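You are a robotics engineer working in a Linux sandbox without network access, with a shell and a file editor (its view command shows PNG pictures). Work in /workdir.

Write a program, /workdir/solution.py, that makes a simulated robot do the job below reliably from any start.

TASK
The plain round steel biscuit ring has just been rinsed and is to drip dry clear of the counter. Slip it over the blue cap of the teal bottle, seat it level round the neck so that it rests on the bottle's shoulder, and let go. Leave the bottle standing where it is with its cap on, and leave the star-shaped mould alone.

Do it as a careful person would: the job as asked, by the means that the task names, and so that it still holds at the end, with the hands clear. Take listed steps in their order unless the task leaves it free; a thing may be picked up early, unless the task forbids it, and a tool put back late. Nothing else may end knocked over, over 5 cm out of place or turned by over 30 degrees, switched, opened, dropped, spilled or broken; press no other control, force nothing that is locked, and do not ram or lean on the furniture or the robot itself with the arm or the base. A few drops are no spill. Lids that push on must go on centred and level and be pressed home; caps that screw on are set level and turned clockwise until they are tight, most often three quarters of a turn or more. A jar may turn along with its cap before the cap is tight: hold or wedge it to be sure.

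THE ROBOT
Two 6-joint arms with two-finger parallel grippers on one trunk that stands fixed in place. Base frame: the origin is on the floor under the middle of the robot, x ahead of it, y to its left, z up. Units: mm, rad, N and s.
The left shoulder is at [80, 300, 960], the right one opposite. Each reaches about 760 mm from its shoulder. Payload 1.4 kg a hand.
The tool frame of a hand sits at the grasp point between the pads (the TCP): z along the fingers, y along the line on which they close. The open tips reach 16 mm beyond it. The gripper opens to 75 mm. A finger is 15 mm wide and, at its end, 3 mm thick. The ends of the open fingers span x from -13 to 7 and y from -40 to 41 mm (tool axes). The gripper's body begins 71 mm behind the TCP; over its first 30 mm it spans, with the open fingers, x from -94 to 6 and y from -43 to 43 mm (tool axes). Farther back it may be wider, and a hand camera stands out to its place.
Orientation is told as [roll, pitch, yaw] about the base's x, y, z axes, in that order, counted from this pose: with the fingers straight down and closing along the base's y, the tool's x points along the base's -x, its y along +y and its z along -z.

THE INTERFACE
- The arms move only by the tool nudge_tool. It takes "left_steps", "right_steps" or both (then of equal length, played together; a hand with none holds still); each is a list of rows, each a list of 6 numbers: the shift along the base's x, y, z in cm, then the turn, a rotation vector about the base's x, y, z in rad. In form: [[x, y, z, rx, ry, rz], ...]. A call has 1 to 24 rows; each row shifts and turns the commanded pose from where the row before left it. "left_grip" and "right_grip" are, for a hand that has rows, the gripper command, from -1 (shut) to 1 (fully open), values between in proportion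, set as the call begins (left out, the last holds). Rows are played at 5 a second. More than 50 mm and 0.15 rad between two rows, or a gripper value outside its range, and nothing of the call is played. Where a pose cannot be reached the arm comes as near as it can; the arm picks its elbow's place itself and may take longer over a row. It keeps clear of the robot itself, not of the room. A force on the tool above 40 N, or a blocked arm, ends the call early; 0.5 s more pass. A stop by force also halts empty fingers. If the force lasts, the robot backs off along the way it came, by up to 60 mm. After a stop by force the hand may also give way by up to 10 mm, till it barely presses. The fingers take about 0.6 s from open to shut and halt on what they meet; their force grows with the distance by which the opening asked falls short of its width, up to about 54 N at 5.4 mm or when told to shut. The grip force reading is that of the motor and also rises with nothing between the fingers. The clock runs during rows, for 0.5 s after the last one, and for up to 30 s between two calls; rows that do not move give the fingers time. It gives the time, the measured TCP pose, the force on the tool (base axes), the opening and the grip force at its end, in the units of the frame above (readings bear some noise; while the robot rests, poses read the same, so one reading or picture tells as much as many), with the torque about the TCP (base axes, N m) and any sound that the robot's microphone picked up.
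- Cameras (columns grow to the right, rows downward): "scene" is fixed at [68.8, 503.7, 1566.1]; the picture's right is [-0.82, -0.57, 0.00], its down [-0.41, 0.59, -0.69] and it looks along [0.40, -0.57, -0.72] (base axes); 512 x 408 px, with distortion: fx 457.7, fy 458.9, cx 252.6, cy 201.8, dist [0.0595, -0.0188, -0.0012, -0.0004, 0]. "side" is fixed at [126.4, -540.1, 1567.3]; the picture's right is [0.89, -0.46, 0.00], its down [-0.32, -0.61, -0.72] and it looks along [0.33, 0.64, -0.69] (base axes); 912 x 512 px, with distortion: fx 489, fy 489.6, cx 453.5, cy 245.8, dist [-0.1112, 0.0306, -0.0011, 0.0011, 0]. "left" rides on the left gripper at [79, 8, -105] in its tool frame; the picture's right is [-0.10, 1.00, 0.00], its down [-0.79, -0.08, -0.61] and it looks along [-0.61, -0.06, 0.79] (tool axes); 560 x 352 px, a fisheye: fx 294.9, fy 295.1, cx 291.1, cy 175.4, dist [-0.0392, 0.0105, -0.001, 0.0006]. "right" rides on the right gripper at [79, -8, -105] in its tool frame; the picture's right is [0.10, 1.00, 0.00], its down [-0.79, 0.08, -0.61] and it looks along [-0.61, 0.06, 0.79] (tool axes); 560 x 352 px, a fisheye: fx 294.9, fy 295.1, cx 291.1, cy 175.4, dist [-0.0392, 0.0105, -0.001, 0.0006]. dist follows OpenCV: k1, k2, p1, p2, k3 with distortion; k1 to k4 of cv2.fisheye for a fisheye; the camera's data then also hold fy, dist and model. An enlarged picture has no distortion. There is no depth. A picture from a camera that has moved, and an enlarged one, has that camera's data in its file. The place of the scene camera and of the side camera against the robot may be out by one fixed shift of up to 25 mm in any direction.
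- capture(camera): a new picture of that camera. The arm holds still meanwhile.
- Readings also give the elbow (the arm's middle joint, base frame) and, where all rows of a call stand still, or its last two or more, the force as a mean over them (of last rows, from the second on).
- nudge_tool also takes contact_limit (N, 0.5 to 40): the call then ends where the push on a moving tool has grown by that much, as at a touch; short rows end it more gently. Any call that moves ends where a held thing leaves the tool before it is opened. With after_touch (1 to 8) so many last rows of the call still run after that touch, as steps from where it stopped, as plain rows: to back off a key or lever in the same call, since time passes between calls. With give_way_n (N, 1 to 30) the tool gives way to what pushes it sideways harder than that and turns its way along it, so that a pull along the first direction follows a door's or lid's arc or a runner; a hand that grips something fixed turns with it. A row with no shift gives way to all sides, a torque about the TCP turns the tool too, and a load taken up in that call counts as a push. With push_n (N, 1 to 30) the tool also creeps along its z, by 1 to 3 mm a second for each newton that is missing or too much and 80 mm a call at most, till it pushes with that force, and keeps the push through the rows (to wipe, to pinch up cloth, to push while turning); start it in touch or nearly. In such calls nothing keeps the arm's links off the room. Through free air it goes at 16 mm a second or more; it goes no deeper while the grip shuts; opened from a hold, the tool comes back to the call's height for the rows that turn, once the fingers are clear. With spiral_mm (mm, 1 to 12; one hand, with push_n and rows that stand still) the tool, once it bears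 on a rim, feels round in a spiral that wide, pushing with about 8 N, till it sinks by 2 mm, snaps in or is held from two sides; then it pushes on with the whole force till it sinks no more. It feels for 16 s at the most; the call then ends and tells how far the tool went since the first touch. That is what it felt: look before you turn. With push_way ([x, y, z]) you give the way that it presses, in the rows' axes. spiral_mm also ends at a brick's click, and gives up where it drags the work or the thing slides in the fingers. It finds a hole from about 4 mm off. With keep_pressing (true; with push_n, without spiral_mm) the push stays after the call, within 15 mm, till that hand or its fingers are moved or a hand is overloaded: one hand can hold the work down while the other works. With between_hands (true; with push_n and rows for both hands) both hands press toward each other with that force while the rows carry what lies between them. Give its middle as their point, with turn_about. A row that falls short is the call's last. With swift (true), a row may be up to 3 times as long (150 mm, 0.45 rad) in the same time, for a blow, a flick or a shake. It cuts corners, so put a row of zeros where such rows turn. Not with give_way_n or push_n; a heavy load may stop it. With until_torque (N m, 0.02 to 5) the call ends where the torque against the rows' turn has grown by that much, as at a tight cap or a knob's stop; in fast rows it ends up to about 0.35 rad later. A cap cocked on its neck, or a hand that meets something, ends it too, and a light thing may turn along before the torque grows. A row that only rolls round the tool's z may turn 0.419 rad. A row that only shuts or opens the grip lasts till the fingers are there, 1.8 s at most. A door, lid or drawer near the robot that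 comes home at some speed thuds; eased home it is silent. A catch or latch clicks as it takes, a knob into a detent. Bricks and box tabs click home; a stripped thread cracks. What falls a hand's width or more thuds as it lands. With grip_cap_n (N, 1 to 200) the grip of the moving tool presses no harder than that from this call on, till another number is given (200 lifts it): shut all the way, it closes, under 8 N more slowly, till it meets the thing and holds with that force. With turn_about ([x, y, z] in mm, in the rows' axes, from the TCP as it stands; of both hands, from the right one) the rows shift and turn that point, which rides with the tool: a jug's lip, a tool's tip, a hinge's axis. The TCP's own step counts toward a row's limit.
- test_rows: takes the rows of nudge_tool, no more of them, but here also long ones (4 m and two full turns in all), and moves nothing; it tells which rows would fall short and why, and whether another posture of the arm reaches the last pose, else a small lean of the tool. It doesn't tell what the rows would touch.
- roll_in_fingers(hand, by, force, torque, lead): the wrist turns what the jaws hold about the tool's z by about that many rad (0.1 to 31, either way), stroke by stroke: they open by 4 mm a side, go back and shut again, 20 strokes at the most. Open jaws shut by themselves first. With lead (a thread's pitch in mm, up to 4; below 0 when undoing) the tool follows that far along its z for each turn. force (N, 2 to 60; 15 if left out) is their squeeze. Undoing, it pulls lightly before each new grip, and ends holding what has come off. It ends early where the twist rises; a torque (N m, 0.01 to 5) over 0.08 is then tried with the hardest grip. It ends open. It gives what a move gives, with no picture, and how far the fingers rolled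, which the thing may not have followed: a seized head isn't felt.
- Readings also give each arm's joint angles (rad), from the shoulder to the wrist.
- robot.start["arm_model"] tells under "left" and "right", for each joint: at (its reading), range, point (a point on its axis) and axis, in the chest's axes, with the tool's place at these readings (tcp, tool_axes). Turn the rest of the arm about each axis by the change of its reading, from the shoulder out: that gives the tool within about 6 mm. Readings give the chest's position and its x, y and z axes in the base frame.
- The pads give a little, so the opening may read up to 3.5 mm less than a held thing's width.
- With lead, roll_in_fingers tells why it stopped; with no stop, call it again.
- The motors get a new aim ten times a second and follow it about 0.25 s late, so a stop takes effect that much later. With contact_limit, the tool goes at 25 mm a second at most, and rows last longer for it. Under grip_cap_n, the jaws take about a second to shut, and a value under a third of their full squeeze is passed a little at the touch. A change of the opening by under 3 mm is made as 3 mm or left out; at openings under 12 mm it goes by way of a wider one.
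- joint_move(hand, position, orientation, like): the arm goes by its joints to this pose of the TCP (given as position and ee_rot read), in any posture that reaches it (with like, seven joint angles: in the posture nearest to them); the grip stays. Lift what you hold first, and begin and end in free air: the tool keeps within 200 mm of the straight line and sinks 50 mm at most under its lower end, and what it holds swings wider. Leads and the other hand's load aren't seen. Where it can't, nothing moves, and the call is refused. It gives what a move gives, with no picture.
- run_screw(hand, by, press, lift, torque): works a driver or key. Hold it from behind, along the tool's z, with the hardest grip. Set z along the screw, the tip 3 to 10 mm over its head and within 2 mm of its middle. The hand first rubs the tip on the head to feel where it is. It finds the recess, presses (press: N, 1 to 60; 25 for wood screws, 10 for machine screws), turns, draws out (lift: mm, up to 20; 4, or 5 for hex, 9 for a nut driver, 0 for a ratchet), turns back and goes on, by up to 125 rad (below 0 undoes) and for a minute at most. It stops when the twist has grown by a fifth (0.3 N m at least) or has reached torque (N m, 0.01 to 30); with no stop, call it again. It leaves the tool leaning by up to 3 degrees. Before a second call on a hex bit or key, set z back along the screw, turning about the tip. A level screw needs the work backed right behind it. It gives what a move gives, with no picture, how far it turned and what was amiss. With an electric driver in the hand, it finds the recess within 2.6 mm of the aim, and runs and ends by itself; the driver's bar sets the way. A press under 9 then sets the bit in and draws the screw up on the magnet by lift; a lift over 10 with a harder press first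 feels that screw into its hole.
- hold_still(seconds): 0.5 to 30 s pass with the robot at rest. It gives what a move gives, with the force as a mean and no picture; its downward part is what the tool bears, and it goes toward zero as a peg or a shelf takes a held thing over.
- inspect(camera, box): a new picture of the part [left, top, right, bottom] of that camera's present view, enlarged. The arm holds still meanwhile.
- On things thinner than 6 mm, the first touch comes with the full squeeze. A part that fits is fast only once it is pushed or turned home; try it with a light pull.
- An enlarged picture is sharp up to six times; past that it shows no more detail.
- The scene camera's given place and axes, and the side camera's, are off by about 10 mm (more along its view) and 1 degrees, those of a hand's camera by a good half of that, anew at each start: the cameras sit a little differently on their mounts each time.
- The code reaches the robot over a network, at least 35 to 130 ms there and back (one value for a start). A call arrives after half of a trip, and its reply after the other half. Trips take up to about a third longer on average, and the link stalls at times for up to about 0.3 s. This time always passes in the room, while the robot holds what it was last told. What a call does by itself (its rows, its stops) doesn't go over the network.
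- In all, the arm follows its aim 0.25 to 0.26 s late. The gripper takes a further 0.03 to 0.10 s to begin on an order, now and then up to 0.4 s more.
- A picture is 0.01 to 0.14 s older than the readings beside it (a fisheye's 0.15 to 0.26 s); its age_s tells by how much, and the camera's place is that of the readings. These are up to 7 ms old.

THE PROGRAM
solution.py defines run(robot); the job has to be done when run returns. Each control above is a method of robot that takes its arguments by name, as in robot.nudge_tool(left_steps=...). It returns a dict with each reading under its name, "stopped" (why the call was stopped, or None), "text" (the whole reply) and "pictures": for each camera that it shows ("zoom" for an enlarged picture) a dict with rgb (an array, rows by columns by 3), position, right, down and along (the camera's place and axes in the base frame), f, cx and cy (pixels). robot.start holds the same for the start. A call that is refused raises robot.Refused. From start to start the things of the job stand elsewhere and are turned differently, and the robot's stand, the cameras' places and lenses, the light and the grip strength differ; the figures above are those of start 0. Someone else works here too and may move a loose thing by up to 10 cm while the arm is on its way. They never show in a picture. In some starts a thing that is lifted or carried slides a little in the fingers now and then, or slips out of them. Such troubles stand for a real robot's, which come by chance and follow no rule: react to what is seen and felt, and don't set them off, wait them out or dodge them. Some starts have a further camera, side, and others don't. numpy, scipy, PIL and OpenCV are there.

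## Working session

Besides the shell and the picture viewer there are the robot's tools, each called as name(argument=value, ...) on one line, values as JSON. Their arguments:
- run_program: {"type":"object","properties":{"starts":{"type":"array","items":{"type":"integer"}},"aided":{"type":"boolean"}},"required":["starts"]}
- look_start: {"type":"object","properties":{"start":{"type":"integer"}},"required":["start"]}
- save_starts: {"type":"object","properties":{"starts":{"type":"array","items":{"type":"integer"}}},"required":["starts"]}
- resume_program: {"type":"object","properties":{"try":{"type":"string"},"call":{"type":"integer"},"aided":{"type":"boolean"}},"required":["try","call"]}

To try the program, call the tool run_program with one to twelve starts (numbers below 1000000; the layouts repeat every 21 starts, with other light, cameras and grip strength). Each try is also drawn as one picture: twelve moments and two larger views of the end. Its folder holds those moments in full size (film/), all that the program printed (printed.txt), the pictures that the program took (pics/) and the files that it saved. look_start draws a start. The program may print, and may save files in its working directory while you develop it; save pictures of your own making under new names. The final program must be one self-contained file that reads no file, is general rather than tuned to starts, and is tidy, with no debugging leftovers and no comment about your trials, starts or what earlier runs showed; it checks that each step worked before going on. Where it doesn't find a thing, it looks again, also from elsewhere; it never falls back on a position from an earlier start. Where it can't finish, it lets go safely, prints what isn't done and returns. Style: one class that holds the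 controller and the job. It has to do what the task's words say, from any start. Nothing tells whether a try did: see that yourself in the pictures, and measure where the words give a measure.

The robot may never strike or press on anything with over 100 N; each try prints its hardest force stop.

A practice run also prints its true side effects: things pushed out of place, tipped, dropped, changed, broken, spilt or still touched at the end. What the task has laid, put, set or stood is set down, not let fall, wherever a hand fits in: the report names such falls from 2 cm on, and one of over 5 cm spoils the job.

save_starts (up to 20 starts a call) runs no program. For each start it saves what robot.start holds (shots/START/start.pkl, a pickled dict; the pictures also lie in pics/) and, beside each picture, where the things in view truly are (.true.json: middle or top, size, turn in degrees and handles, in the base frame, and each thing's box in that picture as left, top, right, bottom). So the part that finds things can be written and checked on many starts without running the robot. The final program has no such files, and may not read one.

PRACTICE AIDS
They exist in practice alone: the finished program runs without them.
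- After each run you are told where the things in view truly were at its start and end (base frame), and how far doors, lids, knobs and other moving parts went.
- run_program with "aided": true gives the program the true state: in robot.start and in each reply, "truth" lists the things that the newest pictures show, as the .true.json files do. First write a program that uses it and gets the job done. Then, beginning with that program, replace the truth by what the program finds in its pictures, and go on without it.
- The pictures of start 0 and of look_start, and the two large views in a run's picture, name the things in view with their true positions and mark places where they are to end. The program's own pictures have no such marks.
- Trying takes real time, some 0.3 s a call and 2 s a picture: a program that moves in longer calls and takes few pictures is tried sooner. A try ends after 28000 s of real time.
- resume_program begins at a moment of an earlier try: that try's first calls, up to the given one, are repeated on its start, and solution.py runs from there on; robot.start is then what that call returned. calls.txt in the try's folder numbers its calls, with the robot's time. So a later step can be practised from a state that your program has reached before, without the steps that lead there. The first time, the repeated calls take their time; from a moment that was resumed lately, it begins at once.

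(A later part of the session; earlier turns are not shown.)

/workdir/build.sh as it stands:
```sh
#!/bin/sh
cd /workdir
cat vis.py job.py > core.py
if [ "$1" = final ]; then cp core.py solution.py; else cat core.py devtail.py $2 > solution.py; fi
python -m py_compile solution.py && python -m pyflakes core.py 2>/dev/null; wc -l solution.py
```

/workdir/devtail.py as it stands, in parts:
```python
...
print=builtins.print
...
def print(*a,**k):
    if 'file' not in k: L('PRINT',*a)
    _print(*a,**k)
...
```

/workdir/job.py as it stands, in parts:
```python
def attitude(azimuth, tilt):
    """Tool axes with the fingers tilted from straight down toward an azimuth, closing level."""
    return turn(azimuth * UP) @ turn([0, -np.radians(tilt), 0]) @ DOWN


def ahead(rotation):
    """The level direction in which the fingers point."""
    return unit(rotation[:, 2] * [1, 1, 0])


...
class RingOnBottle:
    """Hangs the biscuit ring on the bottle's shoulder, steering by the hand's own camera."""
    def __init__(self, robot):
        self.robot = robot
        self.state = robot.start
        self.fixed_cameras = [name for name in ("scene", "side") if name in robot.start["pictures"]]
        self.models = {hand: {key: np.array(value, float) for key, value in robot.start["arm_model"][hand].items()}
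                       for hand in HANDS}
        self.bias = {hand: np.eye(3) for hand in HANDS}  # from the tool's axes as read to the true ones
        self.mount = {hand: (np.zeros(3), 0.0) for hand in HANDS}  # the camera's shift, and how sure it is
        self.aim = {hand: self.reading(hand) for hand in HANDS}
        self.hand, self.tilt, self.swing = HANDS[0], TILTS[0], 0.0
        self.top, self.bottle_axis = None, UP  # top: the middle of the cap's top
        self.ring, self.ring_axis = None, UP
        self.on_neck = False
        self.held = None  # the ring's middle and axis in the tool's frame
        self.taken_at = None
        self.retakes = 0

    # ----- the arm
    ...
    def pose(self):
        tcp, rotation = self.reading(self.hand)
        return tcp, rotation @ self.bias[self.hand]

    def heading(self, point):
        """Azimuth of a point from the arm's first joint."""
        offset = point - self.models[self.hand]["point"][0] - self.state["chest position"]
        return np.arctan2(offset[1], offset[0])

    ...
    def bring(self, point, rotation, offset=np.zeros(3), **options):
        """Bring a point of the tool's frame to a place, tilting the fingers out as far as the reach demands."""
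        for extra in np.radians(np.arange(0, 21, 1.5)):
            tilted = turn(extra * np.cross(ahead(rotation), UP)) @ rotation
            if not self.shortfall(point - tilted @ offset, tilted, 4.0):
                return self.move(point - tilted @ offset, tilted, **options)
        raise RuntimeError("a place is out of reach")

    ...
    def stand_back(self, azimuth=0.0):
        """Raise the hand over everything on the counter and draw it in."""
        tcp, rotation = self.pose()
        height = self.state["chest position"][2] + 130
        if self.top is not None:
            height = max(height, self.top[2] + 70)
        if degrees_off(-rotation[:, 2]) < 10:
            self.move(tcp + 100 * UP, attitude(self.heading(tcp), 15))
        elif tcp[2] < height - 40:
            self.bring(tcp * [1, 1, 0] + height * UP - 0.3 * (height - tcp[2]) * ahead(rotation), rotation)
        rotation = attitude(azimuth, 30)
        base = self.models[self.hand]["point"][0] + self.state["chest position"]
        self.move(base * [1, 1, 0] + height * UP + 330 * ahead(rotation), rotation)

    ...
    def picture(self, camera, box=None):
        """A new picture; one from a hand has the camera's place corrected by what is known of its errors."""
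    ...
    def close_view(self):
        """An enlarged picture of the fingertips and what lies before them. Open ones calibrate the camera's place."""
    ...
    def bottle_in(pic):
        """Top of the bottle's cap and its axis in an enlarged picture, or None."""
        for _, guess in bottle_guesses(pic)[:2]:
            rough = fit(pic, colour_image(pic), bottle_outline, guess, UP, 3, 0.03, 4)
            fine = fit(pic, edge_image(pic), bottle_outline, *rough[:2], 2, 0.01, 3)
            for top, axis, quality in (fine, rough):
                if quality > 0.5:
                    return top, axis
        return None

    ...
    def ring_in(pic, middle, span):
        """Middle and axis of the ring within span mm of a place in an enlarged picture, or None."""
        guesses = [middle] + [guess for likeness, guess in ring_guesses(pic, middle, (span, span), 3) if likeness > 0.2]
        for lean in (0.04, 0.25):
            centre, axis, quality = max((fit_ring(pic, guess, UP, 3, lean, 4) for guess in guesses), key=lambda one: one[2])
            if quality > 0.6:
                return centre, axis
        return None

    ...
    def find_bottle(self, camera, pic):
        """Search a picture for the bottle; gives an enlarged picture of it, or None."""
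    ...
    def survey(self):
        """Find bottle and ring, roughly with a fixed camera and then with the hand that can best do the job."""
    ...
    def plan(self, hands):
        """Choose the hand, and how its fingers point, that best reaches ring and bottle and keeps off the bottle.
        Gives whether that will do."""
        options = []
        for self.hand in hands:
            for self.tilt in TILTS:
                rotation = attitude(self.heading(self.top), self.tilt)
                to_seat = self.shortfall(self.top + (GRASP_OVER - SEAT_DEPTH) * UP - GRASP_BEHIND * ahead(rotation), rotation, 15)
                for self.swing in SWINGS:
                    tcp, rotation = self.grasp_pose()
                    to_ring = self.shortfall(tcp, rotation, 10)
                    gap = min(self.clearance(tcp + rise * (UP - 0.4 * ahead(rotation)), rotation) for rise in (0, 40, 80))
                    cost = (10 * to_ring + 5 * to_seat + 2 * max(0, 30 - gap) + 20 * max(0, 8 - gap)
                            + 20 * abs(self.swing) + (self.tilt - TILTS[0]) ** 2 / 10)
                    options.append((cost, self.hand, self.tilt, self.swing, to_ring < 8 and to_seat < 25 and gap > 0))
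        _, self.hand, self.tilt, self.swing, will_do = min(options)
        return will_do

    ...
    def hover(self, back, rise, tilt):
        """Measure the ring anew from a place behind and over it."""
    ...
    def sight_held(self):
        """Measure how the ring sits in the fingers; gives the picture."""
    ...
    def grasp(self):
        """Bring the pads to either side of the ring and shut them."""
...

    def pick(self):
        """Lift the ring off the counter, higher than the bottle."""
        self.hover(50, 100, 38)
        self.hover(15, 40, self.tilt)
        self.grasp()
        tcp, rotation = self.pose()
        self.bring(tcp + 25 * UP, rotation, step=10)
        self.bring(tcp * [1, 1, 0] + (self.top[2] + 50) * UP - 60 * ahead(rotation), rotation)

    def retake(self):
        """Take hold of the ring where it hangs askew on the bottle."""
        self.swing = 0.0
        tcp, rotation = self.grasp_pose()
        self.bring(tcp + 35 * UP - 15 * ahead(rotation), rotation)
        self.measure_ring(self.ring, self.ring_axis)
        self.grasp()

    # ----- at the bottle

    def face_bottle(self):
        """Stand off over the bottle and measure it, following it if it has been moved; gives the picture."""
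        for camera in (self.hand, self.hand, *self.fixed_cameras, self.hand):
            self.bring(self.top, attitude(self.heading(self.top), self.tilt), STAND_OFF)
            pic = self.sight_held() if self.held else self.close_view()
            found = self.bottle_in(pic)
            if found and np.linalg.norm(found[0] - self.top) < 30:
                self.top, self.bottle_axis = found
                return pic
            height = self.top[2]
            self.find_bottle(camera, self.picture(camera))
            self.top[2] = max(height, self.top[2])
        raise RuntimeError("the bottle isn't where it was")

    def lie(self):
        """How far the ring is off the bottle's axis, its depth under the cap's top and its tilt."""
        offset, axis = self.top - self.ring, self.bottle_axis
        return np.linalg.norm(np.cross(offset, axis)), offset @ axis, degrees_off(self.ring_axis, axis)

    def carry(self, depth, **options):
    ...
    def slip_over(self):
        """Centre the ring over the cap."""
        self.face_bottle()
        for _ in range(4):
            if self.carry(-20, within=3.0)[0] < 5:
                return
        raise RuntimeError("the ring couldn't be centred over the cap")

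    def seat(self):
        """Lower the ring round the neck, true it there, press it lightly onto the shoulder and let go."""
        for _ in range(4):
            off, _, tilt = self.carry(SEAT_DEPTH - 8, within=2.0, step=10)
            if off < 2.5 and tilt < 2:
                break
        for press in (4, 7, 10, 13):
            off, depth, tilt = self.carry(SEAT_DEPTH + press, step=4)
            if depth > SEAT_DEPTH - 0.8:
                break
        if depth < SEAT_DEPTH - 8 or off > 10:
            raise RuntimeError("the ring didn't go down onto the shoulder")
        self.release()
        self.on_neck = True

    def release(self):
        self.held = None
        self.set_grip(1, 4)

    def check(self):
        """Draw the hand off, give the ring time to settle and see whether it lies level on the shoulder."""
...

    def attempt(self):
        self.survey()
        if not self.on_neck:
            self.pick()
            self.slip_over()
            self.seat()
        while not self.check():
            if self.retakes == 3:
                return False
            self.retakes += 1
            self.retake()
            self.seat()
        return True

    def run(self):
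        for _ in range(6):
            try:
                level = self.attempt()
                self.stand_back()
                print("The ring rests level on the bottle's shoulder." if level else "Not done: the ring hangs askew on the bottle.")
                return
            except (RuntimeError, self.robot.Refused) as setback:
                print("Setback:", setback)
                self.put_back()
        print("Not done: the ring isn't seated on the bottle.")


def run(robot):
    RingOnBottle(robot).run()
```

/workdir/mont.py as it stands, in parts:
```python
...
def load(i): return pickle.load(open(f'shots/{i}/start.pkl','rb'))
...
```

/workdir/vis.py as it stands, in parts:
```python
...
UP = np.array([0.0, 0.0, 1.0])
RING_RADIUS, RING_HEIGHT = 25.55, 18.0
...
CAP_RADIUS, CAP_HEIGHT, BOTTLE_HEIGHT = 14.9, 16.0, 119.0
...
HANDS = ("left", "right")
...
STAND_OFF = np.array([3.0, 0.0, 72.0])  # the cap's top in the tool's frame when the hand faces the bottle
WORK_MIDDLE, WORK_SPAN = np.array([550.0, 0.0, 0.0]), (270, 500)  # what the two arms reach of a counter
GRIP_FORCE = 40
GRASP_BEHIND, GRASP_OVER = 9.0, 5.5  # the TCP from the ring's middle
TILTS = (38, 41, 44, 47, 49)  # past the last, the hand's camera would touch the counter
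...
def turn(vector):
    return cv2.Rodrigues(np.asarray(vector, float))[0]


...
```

View /workdir/pics/z.png

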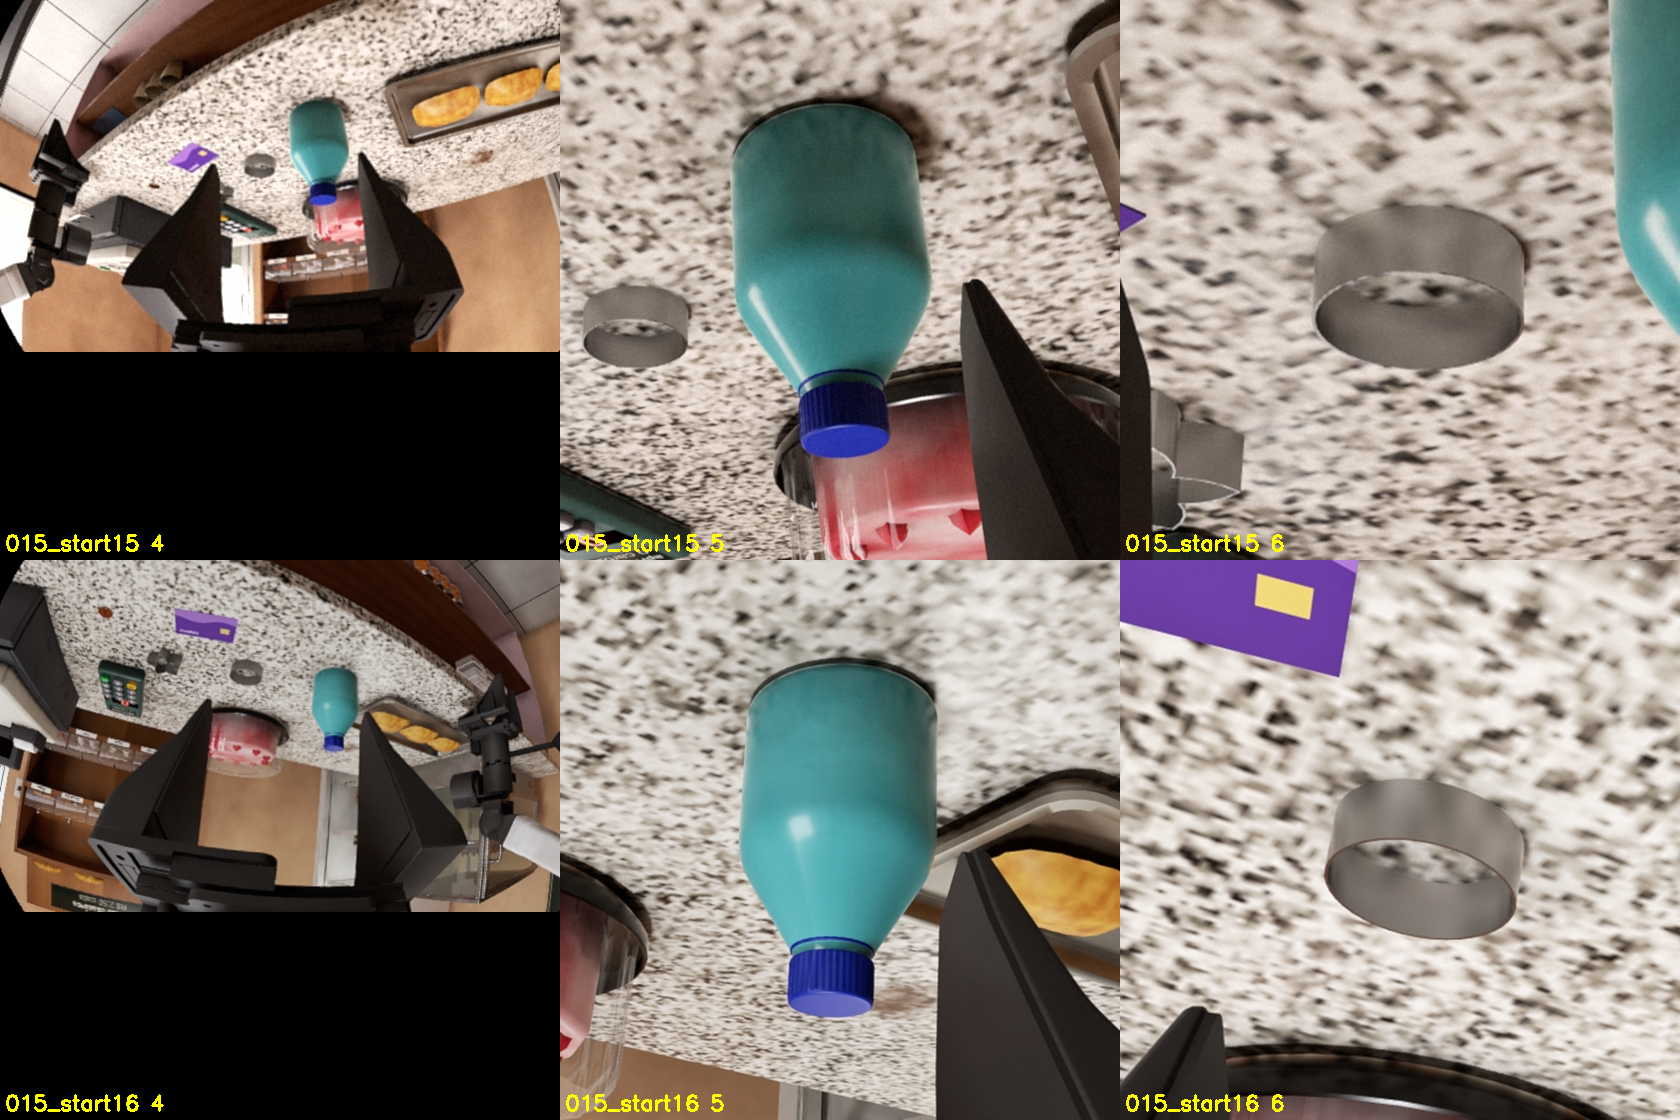

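```bash
cd /workdir && python - <<'EOF'
s=open('job.py').read()
def cut(a,b,new):
    global s
    i=s.index(a); j=s.index(b,i); s=s[:i]+new+s[j:]
s=s.replace('''height = self.state["chest position"][2] + 130
        if self.top is not None:
            height = max(height, self.top[2] + 70)''','''height = self.state["chest position"][2] + 160
        if self.top is not None:
            height = max(height, self.top[2] + 80)''')
s=s.replace("elif tcp[2] < height - 40:","elif tcp[2] < height - 60:")
s=s.replace("self.bring(tcp * [1, 1, 0] + height * UP - 0.3 * (height - tcp[2]) * ahead(rotation), rotation)","rise = height - 40 - tcp[2]\n            self.bring(tcp + rise * (UP - 0.3 * ahead(rotation)), rotation)")
s=s.replace("rotation = attitude(azimuth, 30)","rotation = attitude(azimuth, 35)").replace("330 * ahead(rotation)","380 * ahead(rotation)")
s=s.replace("            if quality > 0.6:\n                return centre, axis","            if quality > 0.5:\n                return centre, axis")
cut('    def pick(self','    def retake','''    def pick(self):
        """Lift the ring off the counter, higher than the bottle."""
        self.hover(50, 100, 38)
        self.hover(15, 40, self.tilt)
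        self.grasp()
        self.top[2] = self.ring[2] - RING_HEIGHT / 2 + BOTTLE_HEIGHT
        self.bring(self.ring + (BOTTLE_HEIGHT + OVER_CAP - RING_HEIGHT / 2) * UP, self.pose()[1], self.held[0], step=20)

''')
cut('    def face_bottle(self','    def lie(self','''    def face_bottle(self):
        """Come over the bottle and measure it, following it if it has been moved; gives the picture."""
        for camera in (self.hand, self.hand, *self.fixed_cameras, self.hand):
            if self.held:
                self.bring_ring(self.top + OVER_CAP * UP)
                pic = self.sight_held()
            else:
                self.stand_off()
                pic = self.close_view()
            found = self.bottle_in(pic)
            if found and np.linalg.norm(found[0] - self.top) < 30:
                self.top, self.bottle_axis = found
                return pic
            height = self.top[2]
            self.find_bottle(camera, self.picture(camera))
            self.top[2] = max(height, self.top[2])
        raise RuntimeError("the bottle isn't where it was")

''')
s=s.replace('''    # ----- at the bottle

''','''    # ----- at the bottle

    def stand_off(self):
        self.bring(self.top, attitude(self.heading(self.top), self.tilt), STAND_OFF)

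    def bring_ring(self, point, **options):
        """Bring the held ring's middle to a place on the bottle's axis, with the ring level."""
        rotation = attitude(self.heading(self.top), self.tilt)
        self.bring(point, turn(np.cross(rotation @ self.held[1], UP)) @ rotation, self.held[0], **options)

''')
s=s.replace('''        rotation = attitude(self.heading(self.top), self.tilt)
        self.bring(self.top - depth * UP, turn(np.cross(rotation @ self.held[1], UP)) @ rotation, self.held[0], **options)
''','''        self.bring_ring(self.top - depth * UP, **options)
''')
s=s.replace('''        self.bring(self.top, attitude(self.heading(self.top), self.tilt), STAND_OFF)
        self.state = {**self.state, **self.robot.hold_still''','''        self.stand_off()
        self.state = {**self.state, **self.robot.hold_still''')
cut('    def attempt(self','    def run(self','''    def attempt(self):
        """One go at the job, from wherever the ring is; gives whether it ends level."""
        self.survey()
        if self.on_neck:
            self.check()
        else:
            self.pick()
            self.slip_over()
        for _ in range(4):
            if not self.held:
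                self.retake()
            self.seat()
            if self.check():
                return True
        return False

''')
s=s.replace("        self.retakes = 0\n","").replace("        self.release()\n        self.on_neck = True\n","        self.release()\n")
open('job.py','w').write(s)
v=open('vis.py').read()
v=v.replace("GRIP_FORCE = 40\n","OVER_CAP = 32.0  # height of the carried ring's middle over the cap\nGRIP_FORCE = 40\n")
open('vis.py','w').write(v)
EOF
./build.sh; cat > t13.py <<'EOF'
import pickle,numpy as np,time
from core import *
class R: pass
r=R(); r.start=pickle.load(open('shots/0/start.pkl','rb'))
j=RingOnBottle(r)
lay={'A':((590,-10),(530,120)),'A1':((590,40),(530,170)),'B':((640,-110),(580,20)),'C':((640,140),(580,270))}
import collections
seen=collections.Counter()
import json,glob
for s in range(21):
    T=json.load(open(glob.glob(f'shots/{s}/pics/*scene.true.json')[0]))
    T=T if isinstance(T,list) else T.get('things',T)
    seen[tuple(tuple(t['centre'][:2]) for n in('round biscuit mould','hand gel bottle') for t in T if t['name']==n)]+=1
print(seen)
for n,(ring,top) in lay.items():
  for what in 'rb':
    out=[]
    for d in (60,100):
      for a in range(0,360,45):
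        o=d*np.array([np.cos(np.radians(a)),np.sin(np.radians(a)),0])
        j.ring=np.r_[ring,909.]+(o if what=='r' else 0); j.top=np.r_[top,1019.]+(o if what=='b' else 0)
        if np.linalg.norm((j.ring-j.top)[:2])<70: out.append('  .  '); continue
        ok=j.plan(HANDS); out.append(f"{j.hand[0]}{j.tilt}{'ok' if ok else 'XX'}")
    print(n,what,*out)
EOF
time python t13.py
```

```text
871 solution.py
Counter({((590.0, -10.0), (530.0, 120.0)): 13, ((640.0, 140.0), (580.0, 270.0)): 4, ((640.0, -110.0), (580.0, 20.0)): 3, ((590.0, 40.0), (530.0, 170.0)): 1})
A r r49ok r49ok r49ok r49ok l38ok l38ok l44ok r49ok r49XX l49ok   .     .   l38ok l38ok r49ok r49ok
A b l38ok l38ok l38ok l38ok r41ok r38ok r41ok r49ok l44ok l38ok l38ok l38ok r38ok r38ok   .     .  
A1 r l47ok l41ok r49XX l38ok l38ok l38ok l38ok l44ok l49XX l49ok   .     .   l38ok l38ok l44ok r49XX
A1 b l38ok l38ok l38ok l38ok l38ok r44ok r49ok l47ok l41ok l38ok l38ok l38ok r44ok r41ok   .     .  
B r r49ok r49ok r47ok r47ok r47ok r47ok r47ok r47ok r49XX r49XX   .     .   l41ok r47ok r47ok r49ok
B b r49XX r49XX r49ok r44ok r38ok r38ok r44ok r49ok r49XX r49XX r49XX r44ok r38ok r38ok   .     .  
C r l47ok l44ok l47ok l38ok l38ok l38ok l38ok l47ok l49XX l49ok   .     .   l38ok l38ok l44ok l49XX
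C b l41ok l38ok l38ok l38ok l38ok l38ok l49ok l44ok l47ok l41ok l38ok l38ok l38ok l41ok   .     .  
real	0m54.820s
user	0m54.574s
sys	0m0.056s
```

run_program(starts=[21,22,23,24,25,26,27,28,29,30,31,32], aided=true)

```text
start 21: the program ran to its end; ended at 59 s after 38 calls; force stops 0; side effects: none; picture: runs/016_start21/film.png
truly, at the start (base frame, mm): round biscuit mould middle [590.0, -10.0, 909.0], turned -90.0 degrees; hand gel bottle middle [530.0, 120.0, 958.0], turned -90.0 degrees; coin middle [550.0, -250.0, 901.0], turned -90.0 degrees; fried pastel middle [582.0, 292.0, 916.0], turned -85.0 degrees; pastel tray middle [580.0, 400.0, 907.0], turned -90.0 degrees; fried pastel middle [579.0, 400.0, 916.0], turned -87.0 degrees; debit card middle [520.0, -100.0, 900.0], turned -78.0 degrees; lid middle [530.0, 120.0, 1011.0], turned -90.0 degrees; fried pastel middle [580.0, 509.0, 916.0], turned -88.0 degrees; star biscuit mould middle [630.0, -143.0, 909.0], turned -90.0 degrees; terminal confirm key middle [707.0, -248.0, 931.0], slid to -0.0 (shut 0.0, open 4.0); terminal zero key middle [707.0, -220.0, 931.0], slid to -0.0 (shut 0.0, open 4.0); terminal clear key middle [707.0, -192.0, 931.0], slid to -0.0 (shut 0.0, open 4.0); cash drawer middle [646.0, -550.0, 941.0], slid to 0.0 (shut 0.0, open 272.0); terminal nine key middle [732.0, -248.0, 931.0], slid to -0.0 (shut 0.0, open 4.0); terminal eight key middle [732.0, -220.0, 931.0], slid to -0.0 (shut 0.0, open 4.0)
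truly, at the end (base frame, mm): round biscuit mould middle [530.0, 120.0, 992.0], turned -91.0 degrees; hand gel bottle middle [530.0, 120.0, 958.0], turned -90.0 degrees; lid middle [530.0, 120.0, 1011.0], turned -90.0 degrees; coin middle [550.0, -250.0, 901.0], turned -90.0 degrees; fried pastel middle [582.0, 292.0, 916.0], turned -85.0 degrees; fried pastel middle [579.0, 400.0, 916.0], turned -87.0 degrees; pastel tray middle [580.0, 400.0, 907.0], turned -90.0 degrees; debit card middle [520.0, -100.0, 900.0], turned -78.0 degrees; fried pastel middle [580.0, 509.0, 916.0], turned -88.0 degrees; star biscuit mould middle [630.0, -143.0, 909.0], turned -90.0 degrees; terminal confirm key middle [707.0, -248.0, 931.0], slid to -0.0 (shut 0.0, open 4.0); terminal zero key middle [707.0, -220.0, 931.0], slid to -0.0 (shut 0.0, open 4.0); terminal clear key middle [707.0, -192.0, 931.0], slid to -0.0 (shut 0.0, open 4.0); cash drawer middle [646.0, -550.0, 941.0], slid to 0.0 (shut 0.0, open 272.0); terminal nine key middle [732.0, -248.0, 931.0], slid to -0.0 (shut 0.0, open 4.0); terminal eight key middle [732.0, -220.0, 931.0], slid to -0.0 (shut 0.0, open 4.0)
truly, parts that move: terminal confirm key slides from 0 (shut) to 4 (open) mm: -0 at the start, -0 to -0 on the way, -0 at the end; terminal zero key slides from 0 (shut) to 4 (open) mm: -0 at the start, -0 to -0 on the way, -0 at the end; terminal clear key slides from 0 (shut) to 4 (open) mm: -0 at the start, -0 to -0 on the way, -0 at the end; cash drawer slides from 0 (shut) to 272 (open) mm: 0 at the start, 0 to 0 on the way, 0 at the end; terminal nine key slides from 0 (shut) to 4 (open) mm: -0 at the start, -0 to -0 on the way, -0 at the end; terminal eight key slides from 0 (shut) to 4 (open)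 mm: -0 at the start, -0 to -0 on the way, -0 at the end; terminal seven key slides from 0 (shut) to 4 (open) mm: -0 at the start, -0 to -0 on the way, -0 at the end; terminal four key slides from 0 (shut) to 4 (open) mm: -0 at the start, -0 to -0 on the way, -0 at the end
The ring rests level on the bottle's shoulder.

start 22: the program ran to its end; ended at 54 s after 32 calls; force stops 0; side effects: none; picture: runs/016_start22/film.png
truly, at the start (base frame, mm): round biscuit mould middle [590.0, 40.0, 909.0], turned -90.0 degrees; hand gel bottle middle [530.0, 170.0, 958.0], turned -90.0 degrees; coin middle [550.0, -200.0, 901.0], turned -90.0 degrees; fried pastel middle [582.0, 342.0, 916.0], turned -85.0 degrees; lid middle [530.0, 170.0, 1011.0], turned -90.0 degrees; pastel tray middle [580.0, 450.0, 907.0], turned -90.0 degrees; fried pastel middle [579.0, 450.0, 916.0], turned -87.0 degrees; debit card middle [520.0, -50.0, 900.0], turned -78.0 degrees; fried pastel middle [580.0, 559.0, 916.0], turned -88.0 degrees; star biscuit mould middle [630.0, -93.0, 909.0], turned -90.0 degrees; cash drawer middle [646.0, -500.0, 941.0], slid to 0.0 (shut 0.0, open 272.0); terminal confirm key middle [707.0, -198.0, 931.0], slid to -0.0 (shut 0.0, open 4.0); till zero key middle [630.0, -512.0, 1045.0], slid to -0.0 (shut 0.0, open 4.0); terminal zero key middle [707.0, -170.0, 931.0], slid to -0.0 (shut 0.0, open 4.0); till one key middle [662.0, -480.0, 1045.0], slid to -0.0 (shut 0.0, open 4.0); terminal clear key middle [707.0, -142.0, 931.0], slid to -0.0 (shut 0.0, open 4.0)
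truly, at the end (base frame, mm): round biscuit mould middle [530.0, 170.0, 992.0], turned -84.0 degrees; hand gel bottle middle [530.0, 170.0, 958.0], turned -90.0 degrees; lid middle [530.0, 170.0, 1011.0], turned -90.0 degrees; fried pastel middle [582.0, 342.0, 916.0], turned -85.0 degrees; coin middle [550.0, -200.0, 901.0], turned -90.0 degrees; fried pastel middle [579.0, 450.0, 916.0], turned -87.0 degrees; pastel tray middle [580.0, 450.0, 907.0], turned -90.0 degrees; debit card middle [520.0, -50.0, 900.0], turned -78.0 degrees; fried pastel middle [580.0, 559.0, 916.0], turned -88.0 degrees; star biscuit mould middle [630.0, -93.0, 909.0], turned -90.0 degrees; cash drawer middle [646.0, -500.0, 941.0], slid to 0.0 (shut 0.0, open 272.0); terminal confirm key middle [707.0, -198.0, 931.0], slid to -0.0 (shut 0.0, open 4.0); till zero key middle [630.0, -512.0, 1045.0], slid to -0.0 (shut 0.0, open 4.0); terminal zero key middle [707.0, -170.0, 931.0], slid to -0.0 (shut 0.0, open 4.0); till one key middle [662.0, -480.0, 1045.0], slid to -0.0 (shut 0.0, open 4.0); terminal clear key middle [707.0, -142.0, 931.0], slid to -0.0 (shut 0.0, open 4.0)
truly, parts that move: cash drawer slides from 0 (shut) to 272 (open) mm: 0 at the start, 0 to 0 on the way, 0 at the end; terminal confirm key slides from 0 (shut) to 4 (open) mm: -0 at the start, -0 to -0 on the way, -0 at the end; till zero key slides from 0 (shut) to 4 (open) mm: -0 at the start, -0 to -0 on the way, -0 at the end; terminal zero key slides from 0 (shut) to 4 (open) mm: -0 at the start, -0 to -0 on the way, -0 at the end; till one key slides from 0 (shut) to 4 (open) mm: -0 at the start, -0 to -0 on the way, -0 at the end; terminal clear key slides from 0 (shut) to 4 (open) mm: -0 at the start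, -0 to -0 on the way, -0 at the end; terminal nine key slides from 0 (shut) to 4 (open) mm: -0 at the start, -0 to -0 on the way, -0 at the end; terminal seven key slides from 0 (shut) to 4 (open) mm: -0 at the start, -0 to -0 on the way, -0 at the end
The ring rests level on the bottle's shoulder.

start 23: the program ran to its end; ended at 56 s after 36 calls; force stops 0; side effects: none; picture: runs/016_start23/film.png
truly, at the start (base frame, mm): round biscuit mould middle [590.0, -10.0, 909.0], turned -90.0 degrees; hand gel bottle middle [530.0, 120.0, 958.0], turned -90.0 degrees; coin middle [550.0, -250.0, 901.0], turned -90.0 degrees; fried pastel middle [582.0, 292.0, 916.0], turned -85.0 degrees; debit card middle [520.0, -100.0, 900.0], turned -78.0 degrees; pastel tray middle [580.0, 400.0, 907.0], turned -90.0 degrees; fried pastel middle [579.0, 400.0, 916.0], turned -87.0 degrees; lid middle [530.0, 120.0, 1011.0], turned -90.0 degrees; fried pastel middle [580.0, 509.0, 916.0], turned -88.0 degrees; star biscuit mould middle [630.0, -143.0, 909.0], turned -90.0 degrees; terminal confirm key middle [707.0, -248.0, 931.0], slid to -0.0 (shut 0.0, open 4.0); terminal zero key middle [707.0, -220.0, 931.0], slid to -0.0 (shut 0.0, open 4.0); terminal clear key middle [707.0, -192.0, 931.0], slid to -0.0 (shut 0.0, open 4.0); cash drawer middle [646.0, -550.0, 941.0], slid to 0.0 (shut 0.0, open 272.0); terminal nine key middle [732.0, -248.0, 931.0], slid to -0.0 (shut 0.0, open 4.0); terminal eight key middle [732.0, -220.0, 931.0], slid to -0.0 (shut 0.0, open 4.0)
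truly, at the end (base frame, mm): round biscuit mould middle [530.0, 120.0, 992.0], turned -93.0 degrees; hand gel bottle middle [530.0, 120.0, 958.0], turned -90.0 degrees; lid middle [530.0, 120.0, 1011.0], turned -90.0 degrees; coin middle [550.0, -250.0, 901.0], turned -90.0 degrees; fried pastel middle [582.0, 292.0, 916.0], turned -85.0 degrees; fried pastel middle [579.0, 400.0, 916.0], turned -87.0 degrees; pastel tray middle [580.0, 400.0, 907.0], turned -90.0 degrees; debit card middle [520.0, -100.0, 900.0], turned -78.0 degrees; fried pastel middle [580.0, 509.0, 916.0], turned -88.0 degrees; star biscuit mould middle [630.0, -143.0, 909.0], turned -90.0 degrees; terminal confirm key middle [707.0, -248.0, 931.0], slid to -0.0 (shut 0.0, open 4.0); terminal zero key middle [707.0, -220.0, 931.0], slid to -0.0 (shut 0.0, open 4.0); terminal clear key middle [707.0, -192.0, 931.0], slid to -0.0 (shut 0.0, open 4.0); cash drawer middle [646.0, -550.0, 941.0], slid to 0.0 (shut 0.0, open 272.0); terminal nine key middle [732.0, -248.0, 931.0], slid to -0.0 (shut 0.0, open 4.0); terminal eight key middle [732.0, -220.0, 931.0], slid to -0.0 (shut 0.0, open 4.0)
truly, parts that move: terminal confirm key slides from 0 (shut) to 4 (open) mm: -0 at the start, -0 to -0 on the way, -0 at the end; terminal zero key slides from 0 (shut) to 4 (open) mm: -0 at the start, -0 to -0 on the way, -0 at the end; terminal clear key slides from 0 (shut) to 4 (open) mm: -0 at the start, -0 to -0 on the way, -0 at the end; cash drawer slides from 0 (shut) to 272 (open) mm: 0 at the start, 0 to 0 on the way, 0 at the end; terminal nine key slides from 0 (shut) to 4 (open) mm: -0 at the start, -0 to -0 on the way, -0 at the end; terminal eight key slides from 0 (shut) to 4 (open)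 mm: -0 at the start, -0 to -0 on the way, -0 at the end; terminal seven key slides from 0 (shut) to 4 (open) mm: -0 at the start, -0 to -0 on the way, -0 at the end; terminal four key slides from 0 (shut) to 4 (open) mm: -0 at the start, -0 to -0 on the way, -0 at the end
The ring rests level on the bottle's shoulder.

start 24: the program ran to its end; ended at 59 s after 39 calls; force stops 0; side effects: none; picture: runs/016_start24/film.png
truly, at the start (base frame, mm): round biscuit mould middle [640.0, -110.0, 909.0], turned -90.0 degrees; hand gel bottle middle [580.0, 20.0, 958.0], turned -90.0 degrees; debit card middle [570.0, -200.0, 900.0], turned -78.0 degrees; coin middle [600.0, -350.0, 901.0], turned -90.0 degrees; pastel tray middle [630.0, 300.0, 907.0], turned -90.0 degrees; fried pastel middle [629.0, 300.0, 916.0], turned -87.0 degrees; fried pastel middle [630.0, 409.0, 916.0], turned -88.0 degrees; fried pastel middle [632.0, 192.0, 916.0], turned -85.0 degrees; star biscuit mould middle [680.0, -243.0, 909.0], turned -90.0 degrees; lid middle [580.0, 20.0, 1011.0], turned -90.0 degrees; terminal clear key middle [757.0, -292.0, 931.0], slid to -0.0 (shut 0.0, open 4.0); terminal zero key middle [757.0, -320.0, 931.0], slid to -0.0 (shut 0.0, open 4.0); terminal confirm key middle [757.0, -348.0, 931.0], slid to -0.0 (shut 0.0, open 4.0); warm display switch middle [579.0, 630.0, 945.0], turned to 0.0 degrees (shut 0.0, open 60.0); terminal seven key middle [782.0, -292.0, 931.0], slid to -0.0 (shut 0.0, open 4.0); terminal eight key middle [782.0, -320.0, 931.0], slid to -0.0 (shut 0.0, open 4.0)
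truly, at the end (base frame, mm): round biscuit mould middle [581.0, 20.0, 992.0], turned -79.0 degrees; hand gel bottle middle [581.0, 20.0, 958.0], turned -90.0 degrees; pastel tray middle [630.0, 300.0, 907.0], turned -90.0 degrees; fried pastel middle [629.0, 300.0, 916.0], turned -87.0 degrees; fried pastel middle [630.0, 409.0, 916.0], turned -88.0 degrees; fried pastel middle [632.0, 192.0, 916.0], turned -85.0 degrees; debit card middle [570.0, -200.0, 900.0], turned -78.0 degrees; coin middle [600.0, -350.0, 901.0], turned -90.0 degrees; star biscuit mould middle [680.0, -243.0, 909.0], turned -90.0 degrees; lid middle [581.0, 20.0, 1011.0], turned -90.0 degrees; terminal clear key middle [757.0, -292.0, 931.0], slid to -0.0 (shut 0.0, open 4.0); terminal zero key middle [757.0, -320.0, 931.0], slid to -0.0 (shut 0.0, open 4.0); terminal confirm key middle [757.0, -348.0, 931.0], slid to -0.0 (shut 0.0, open 4.0); warm display switch middle [579.0, 630.0, 945.0], turned to 0.0 degrees (shut 0.0, open 60.0); terminal seven key middle [782.0, -292.0, 931.0], slid to -0.0 (shut 0.0, open 4.0); terminal eight key middle [782.0, -320.0, 931.0], slid to -0.0 (shut 0.0, open 4.0)
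truly, parts that move: terminal clear key slides from 0 (shut) to 4 (open) mm: -0 at the start, -0 to -0 on the way, -0 at the end; terminal zero key slides from 0 (shut) to 4 (open) mm: -0 at the start, -0 to -0 on the way, -0 at the end; terminal confirm key slides from 0 (shut) to 4 (open) mm: -0 at the start, -0 to -0 on the way, -0 at the end; warm display switch turns from 0 (shut) to 60 (open) degrees: 0 at the start, 0 to 0 on the way, 0 at the end; terminal seven key slides from 0 (shut) to 4 (open) mm: -0 at the start, -0 to -0 on the way, -0 at the end; terminal eight key slides from 0 (shut) to 4 (open) mm: -0 at the start, -0 to -0 on the way, -0 at the end; terminal four key slides from 0 (shut) to 4 (open) mm: -0 at the start, -0 to -0 on the way, -0 at the end
The ring rests level on the bottle's shoulder.

start 25: the program ran to its end; ended at 61 s after 40 calls; force stops 0; side effects: none; picture: runs/016_start25/film.png
truly, at the start (base frame, mm): round biscuit mould middle [590.0, -10.0, 909.0], turned -90.0 degrees; hand gel bottle middle [530.0, 120.0, 958.0], turned -90.0 degrees; coin middle [550.0, -250.0, 901.0], turned -90.0 degrees; fried pastel middle [582.0, 292.0, 916.0], turned -85.0 degrees; pastel tray middle [580.0, 400.0, 907.0], turned -90.0 degrees; fried pastel middle [579.0, 400.0, 916.0], turned -87.0 degrees; debit card middle [520.0, -100.0, 900.0], turned -78.0 degrees; lid middle [530.0, 120.0, 1011.0], turned -90.0 degrees; fried pastel middle [580.0, 509.0, 916.0], turned -88.0 degrees; star biscuit mould middle [630.0, -143.0, 909.0], turned -90.0 degrees; terminal confirm key middle [707.0, -248.0, 931.0], slid to -0.0 (shut 0.0, open 4.0); terminal zero key middle [707.0, -220.0, 931.0], slid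 to -0.0 (shut 0.0, open 4.0); terminal clear key middle [707.0, -192.0, 931.0], slid to -0.0 (shut 0.0, open 4.0); cash drawer middle [646.0, -550.0, 941.0], slid to 0.0 (shut 0.0, open 272.0); terminal nine key middle [732.0, -248.0, 931.0], slid to -0.0 (shut 0.0, open 4.0); terminal eight key middle [732.0, -220.0, 931.0], slid to -0.0 (shut 0.0, open 4.0)
truly, at the end (base frame, mm): round biscuit mould middle [532.0, 119.0, 992.0], turned -92.0 degrees; hand gel bottle middle [532.0, 120.0, 958.0], turned -90.0 degrees; lid middle [532.0, 120.0, 1011.0], turned -90.0 degrees; coin middle [550.0, -250.0, 901.0], turned -90.0 degrees; fried pastel middle [582.0, 292.0, 916.0], turned -85.0 degrees; fried pastel middle [579.0, 400.0, 916.0], turned -87.0 degrees; pastel tray middle [580.0, 400.0, 907.0], turned -90.0 degrees; debit card middle [520.0, -100.0, 900.0], turned -78.0 degrees; fried pastel middle [580.0, 509.0, 916.0], turned -88.0 degrees; star biscuit mould middle [630.0, -143.0, 909.0], turned -90.0 degrees; terminal confirm key middle [707.0, -248.0, 931.0], slid to -0.0 (shut 0.0, open 4.0); terminal zero key middle [707.0, -220.0, 931.0], slid to -0.0 (shut 0.0, open 4.0); terminal clear key middle [707.0, -192.0, 931.0], slid to -0.0 (shut 0.0, open 4.0); cash drawer middle [646.0, -550.0, 941.0], slid to 0.0 (shut 0.0, open 272.0); terminal nine key middle [732.0, -248.0, 931.0], slid to -0.0 (shut 0.0, open 4.0); terminal eight key middle [732.0, -220.0, 931.0], slid to -0.0 (shut 0.0, open 4.0)
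truly, parts that move: terminal confirm key slides from 0 (shut) to 4 (open) mm: -0 at the start, -0 to -0 on the way, -0 at the end; terminal zero key slides from 0 (shut) to 4 (open) mm: -0 at the start, -0 to -0 on the way, -0 at the end; terminal clear key slides from 0 (shut) to 4 (open) mm: -0 at the start, -0 to -0 on the way, -0 at the end; cash drawer slides from 0 (shut) to 272 (open) mm: 0 at the start, 0 to 0 on the way, 0 at the end; terminal nine key slides from 0 (shut) to 4 (open) mm: -0 at the start, -0 to -0 on the way, -0 at the end; terminal eight key slides from 0 (shut) to 4 (open) mm: -0 at the start, -0 to -0 on the way, -0 at the end; terminal seven key slides from 0 (shut) to 4 (open) mm: -0 at the start, -0 to -0 on the way, -0 at the end; terminal four key slides from 0 (shut) to 4 (open) mm: -0 at the start, -0 to -0 on the way, -0 at the end
The ring rests level on the bottle's shoulder.

start 26: the program ran to its end; ended at 59 s after 40 calls; force stops 0; side effects: none; picture: runs/016_start26/film.png
truly, at the start (base frame, mm): round biscuit mould middle [640.0, 140.0, 909.0], turned -90.0 degrees; hand gel bottle middle [580.0, 270.0, 958.0], turned -90.0 degrees; lid middle [580.0, 270.0, 1011.0], turned -90.0 degrees; fried pastel middle [632.0, 442.0, 916.0], turned -85.0 degrees; coin middle [600.0, -100.0, 901.0], turned -90.0 degrees; debit card middle [570.0, 50.0, 900.0], turned -78.0 degrees; cash drawer middle [696.0, -400.0, 941.0], slid to 0.0 (shut 0.0, open 272.0); pastel tray middle [630.0, 550.0, 907.0], turned -90.0 degrees; fried pastel middle [629.0, 550.0, 916.0], turned -87.0 degrees; till zero key middle [680.0, -412.0, 1045.0], slid to -0.0 (shut 0.0, open 4.0); till drawer key middle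 [605.0, -550.0, 1020.0], turned to 0.0 degrees (shut 0.0, open 90.0); till one key middle [712.0, -380.0, 1045.0], slid to -0.0 (shut 0.0, open 4.0); till two key middle [712.0, -412.0, 1045.0], slid to -0.0 (shut 0.0, open 4.0); till three key middle [712.0, -444.0, 1045.0], slid to -0.0 (shut 0.0, open 4.0); till four key middle [744.0, -380.0, 1045.0], slid to -0.0 (shut 0.0, open 4.0); till five key middle [744.0, -412.0, 1045.0], slid to -0.0 (shut 0.0, open 4.0)
truly, at the end (base frame, mm): round biscuit mould middle [581.0, 270.0, 992.0], turned -80.0 degrees; hand gel bottle middle [581.0, 270.0, 958.0], turned -90.0 degrees; lid middle [581.0, 270.0, 1011.0], turned -90.0 degrees; coin middle [600.0, -100.0, 901.0], turned -90.0 degrees; cash drawer middle [696.0, -400.0, 941.0], slid to 0.0 (shut 0.0, open 272.0); fried pastel middle [632.0, 442.0, 916.0], turned -85.0 degrees; till zero key middle [680.0, -412.0, 1045.0], slid to -0.0 (shut 0.0, open 4.0); till drawer key middle [605.0, -550.0, 1020.0], turned to 0.0 degrees (shut 0.0, open 90.0); debit card middle [570.0, 50.0, 900.0], turned -78.0 degrees; till one key middle [712.0, -380.0, 1045.0], slid to -0.0 (shut 0.0, open 4.0); till two key middle [712.0, -412.0, 1045.0], slid to -0.0 (shut 0.0, open 4.0); fried pastel middle [629.0, 550.0, 916.0], turned -87.0 degrees; till three key middle [712.0, -444.0, 1045.0], slid to -0.0 (shut 0.0, open 4.0); pastel tray middle [630.0, 550.0, 907.0], turned -90.0 degrees; till four key middle [744.0, -380.0, 1045.0], slid to -0.0 (shut 0.0, open 4.0); till five key middle [744.0, -412.0, 1045.0], slid to -0.0 (shut 0.0, open 4.0)
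truly, parts that move: cash drawer slides from 0 (shut) to 272 (open) mm: 0 at the start, 0 to 0 on the way, 0 at the end; till zero key slides from 0 (shut) to 4 (open) mm: -0 at the start, -0 to -0 on the way, -0 at the end; till drawer key turns from 0 (shut) to 90 (open) degrees: 0 at the start, 0 to 0 on the way, 0 at the end; till one key slides from 0 (shut) to 4 (open) mm: -0 at the start, -0 to -0 on the way, -0 at the end; till two key slides from 0 (shut) to 4 (open) mm: -0 at the start, -0 to -0 on the way, -0 at the end; till three key slides from 0 (shut) to 4 (open) mm: -0 at the start, -0 to -0 on the way, -0 at the end; till four key slides from 0 (shut) to 4 (open) mm: -0 at the start, -0 to -0 on the way, -0 at the end; till five key slides from 0 (shut) to 4 (open) mm: -0 at the start, -0 to -0 on the way, -0 at the end
The ring rests level on the bottle's shoulder.

start 27: the program ran to its end; ended at 54 s after 35 calls; force stops 0; side effects: none; picture: runs/016_start27/film.png
truly, at the start (base frame, mm): round biscuit mould middle [590.0, -10.0, 909.0], turned -90.0 degrees; hand gel bottle middle [530.0, 120.0, 958.0], turned -90.0 degrees; coin middle [550.0, -250.0, 901.0], turned -90.0 degrees; fried pastel middle [582.0, 292.0, 916.0], turned -85.0 degrees; pastel tray middle [580.0, 400.0, 907.0], turned -90.0 degrees; debit card middle [520.0, -100.0, 900.0], turned -78.0 degrees; fried pastel middle [579.0, 400.0, 916.0], turned -87.0 degrees; lid middle [530.0, 120.0, 1011.0], turned -90.0 degrees; fried pastel middle [580.0, 509.0, 916.0], turned -88.0 degrees; star biscuit mould middle [630.0, -143.0, 909.0], turned -90.0 degrees; terminal confirm key middle [707.0, -248.0, 931.0], slid to -0.0 (shut 0.0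, open 4.0); terminal zero key middle [707.0, -220.0, 931.0], slid to -0.0 (shut 0.0, open 4.0); terminal clear key middle [707.0, -192.0, 931.0], slid to -0.0 (shut 0.0, open 4.0); cash drawer middle [646.0, -550.0, 941.0], slid to 0.0 (shut 0.0, open 272.0); terminal nine key middle [732.0, -248.0, 931.0], slid to -0.0 (shut 0.0, open 4.0); terminal eight key middle [732.0, -220.0, 931.0], slid to -0.0 (shut 0.0, open 4.0)
truly, at the end (base frame, mm): round biscuit mould middle [531.0, 120.0, 992.0], turned -91.0 degrees; hand gel bottle middle [531.0, 120.0, 958.0], turned -90.0 degrees; lid middle [531.0, 120.0, 1011.0], turned -90.0 degrees; fried pastel middle [582.0, 292.0, 916.0], turned -85.0 degrees; coin middle [550.0, -250.0, 901.0], turned -90.0 degrees; fried pastel middle [579.0, 400.0, 916.0], turned -87.0 degrees; pastel tray middle [580.0, 400.0, 907.0], turned -90.0 degrees; debit card middle [520.0, -100.0, 900.0], turned -78.0 degrees; fried pastel middle [580.0, 509.0, 916.0], turned -88.0 degrees; star biscuit mould middle [630.0, -143.0, 909.0], turned -90.0 degrees; terminal confirm key middle [707.0, -248.0, 931.0], slid to -0.0 (shut 0.0, open 4.0); terminal zero key middle [707.0, -220.0, 931.0], slid to -0.0 (shut 0.0, open 4.0); terminal clear key middle [707.0, -192.0, 931.0], slid to -0.0 (shut 0.0, open 4.0); cash drawer middle [646.0, -550.0, 941.0], slid to 0.0 (shut 0.0, open 272.0); terminal nine key middle [732.0, -248.0, 931.0], slid to -0.0 (shut 0.0, open 4.0); terminal eight key middle [732.0, -220.0, 931.0], slid to -0.0 (shut 0.0, open 4.0)
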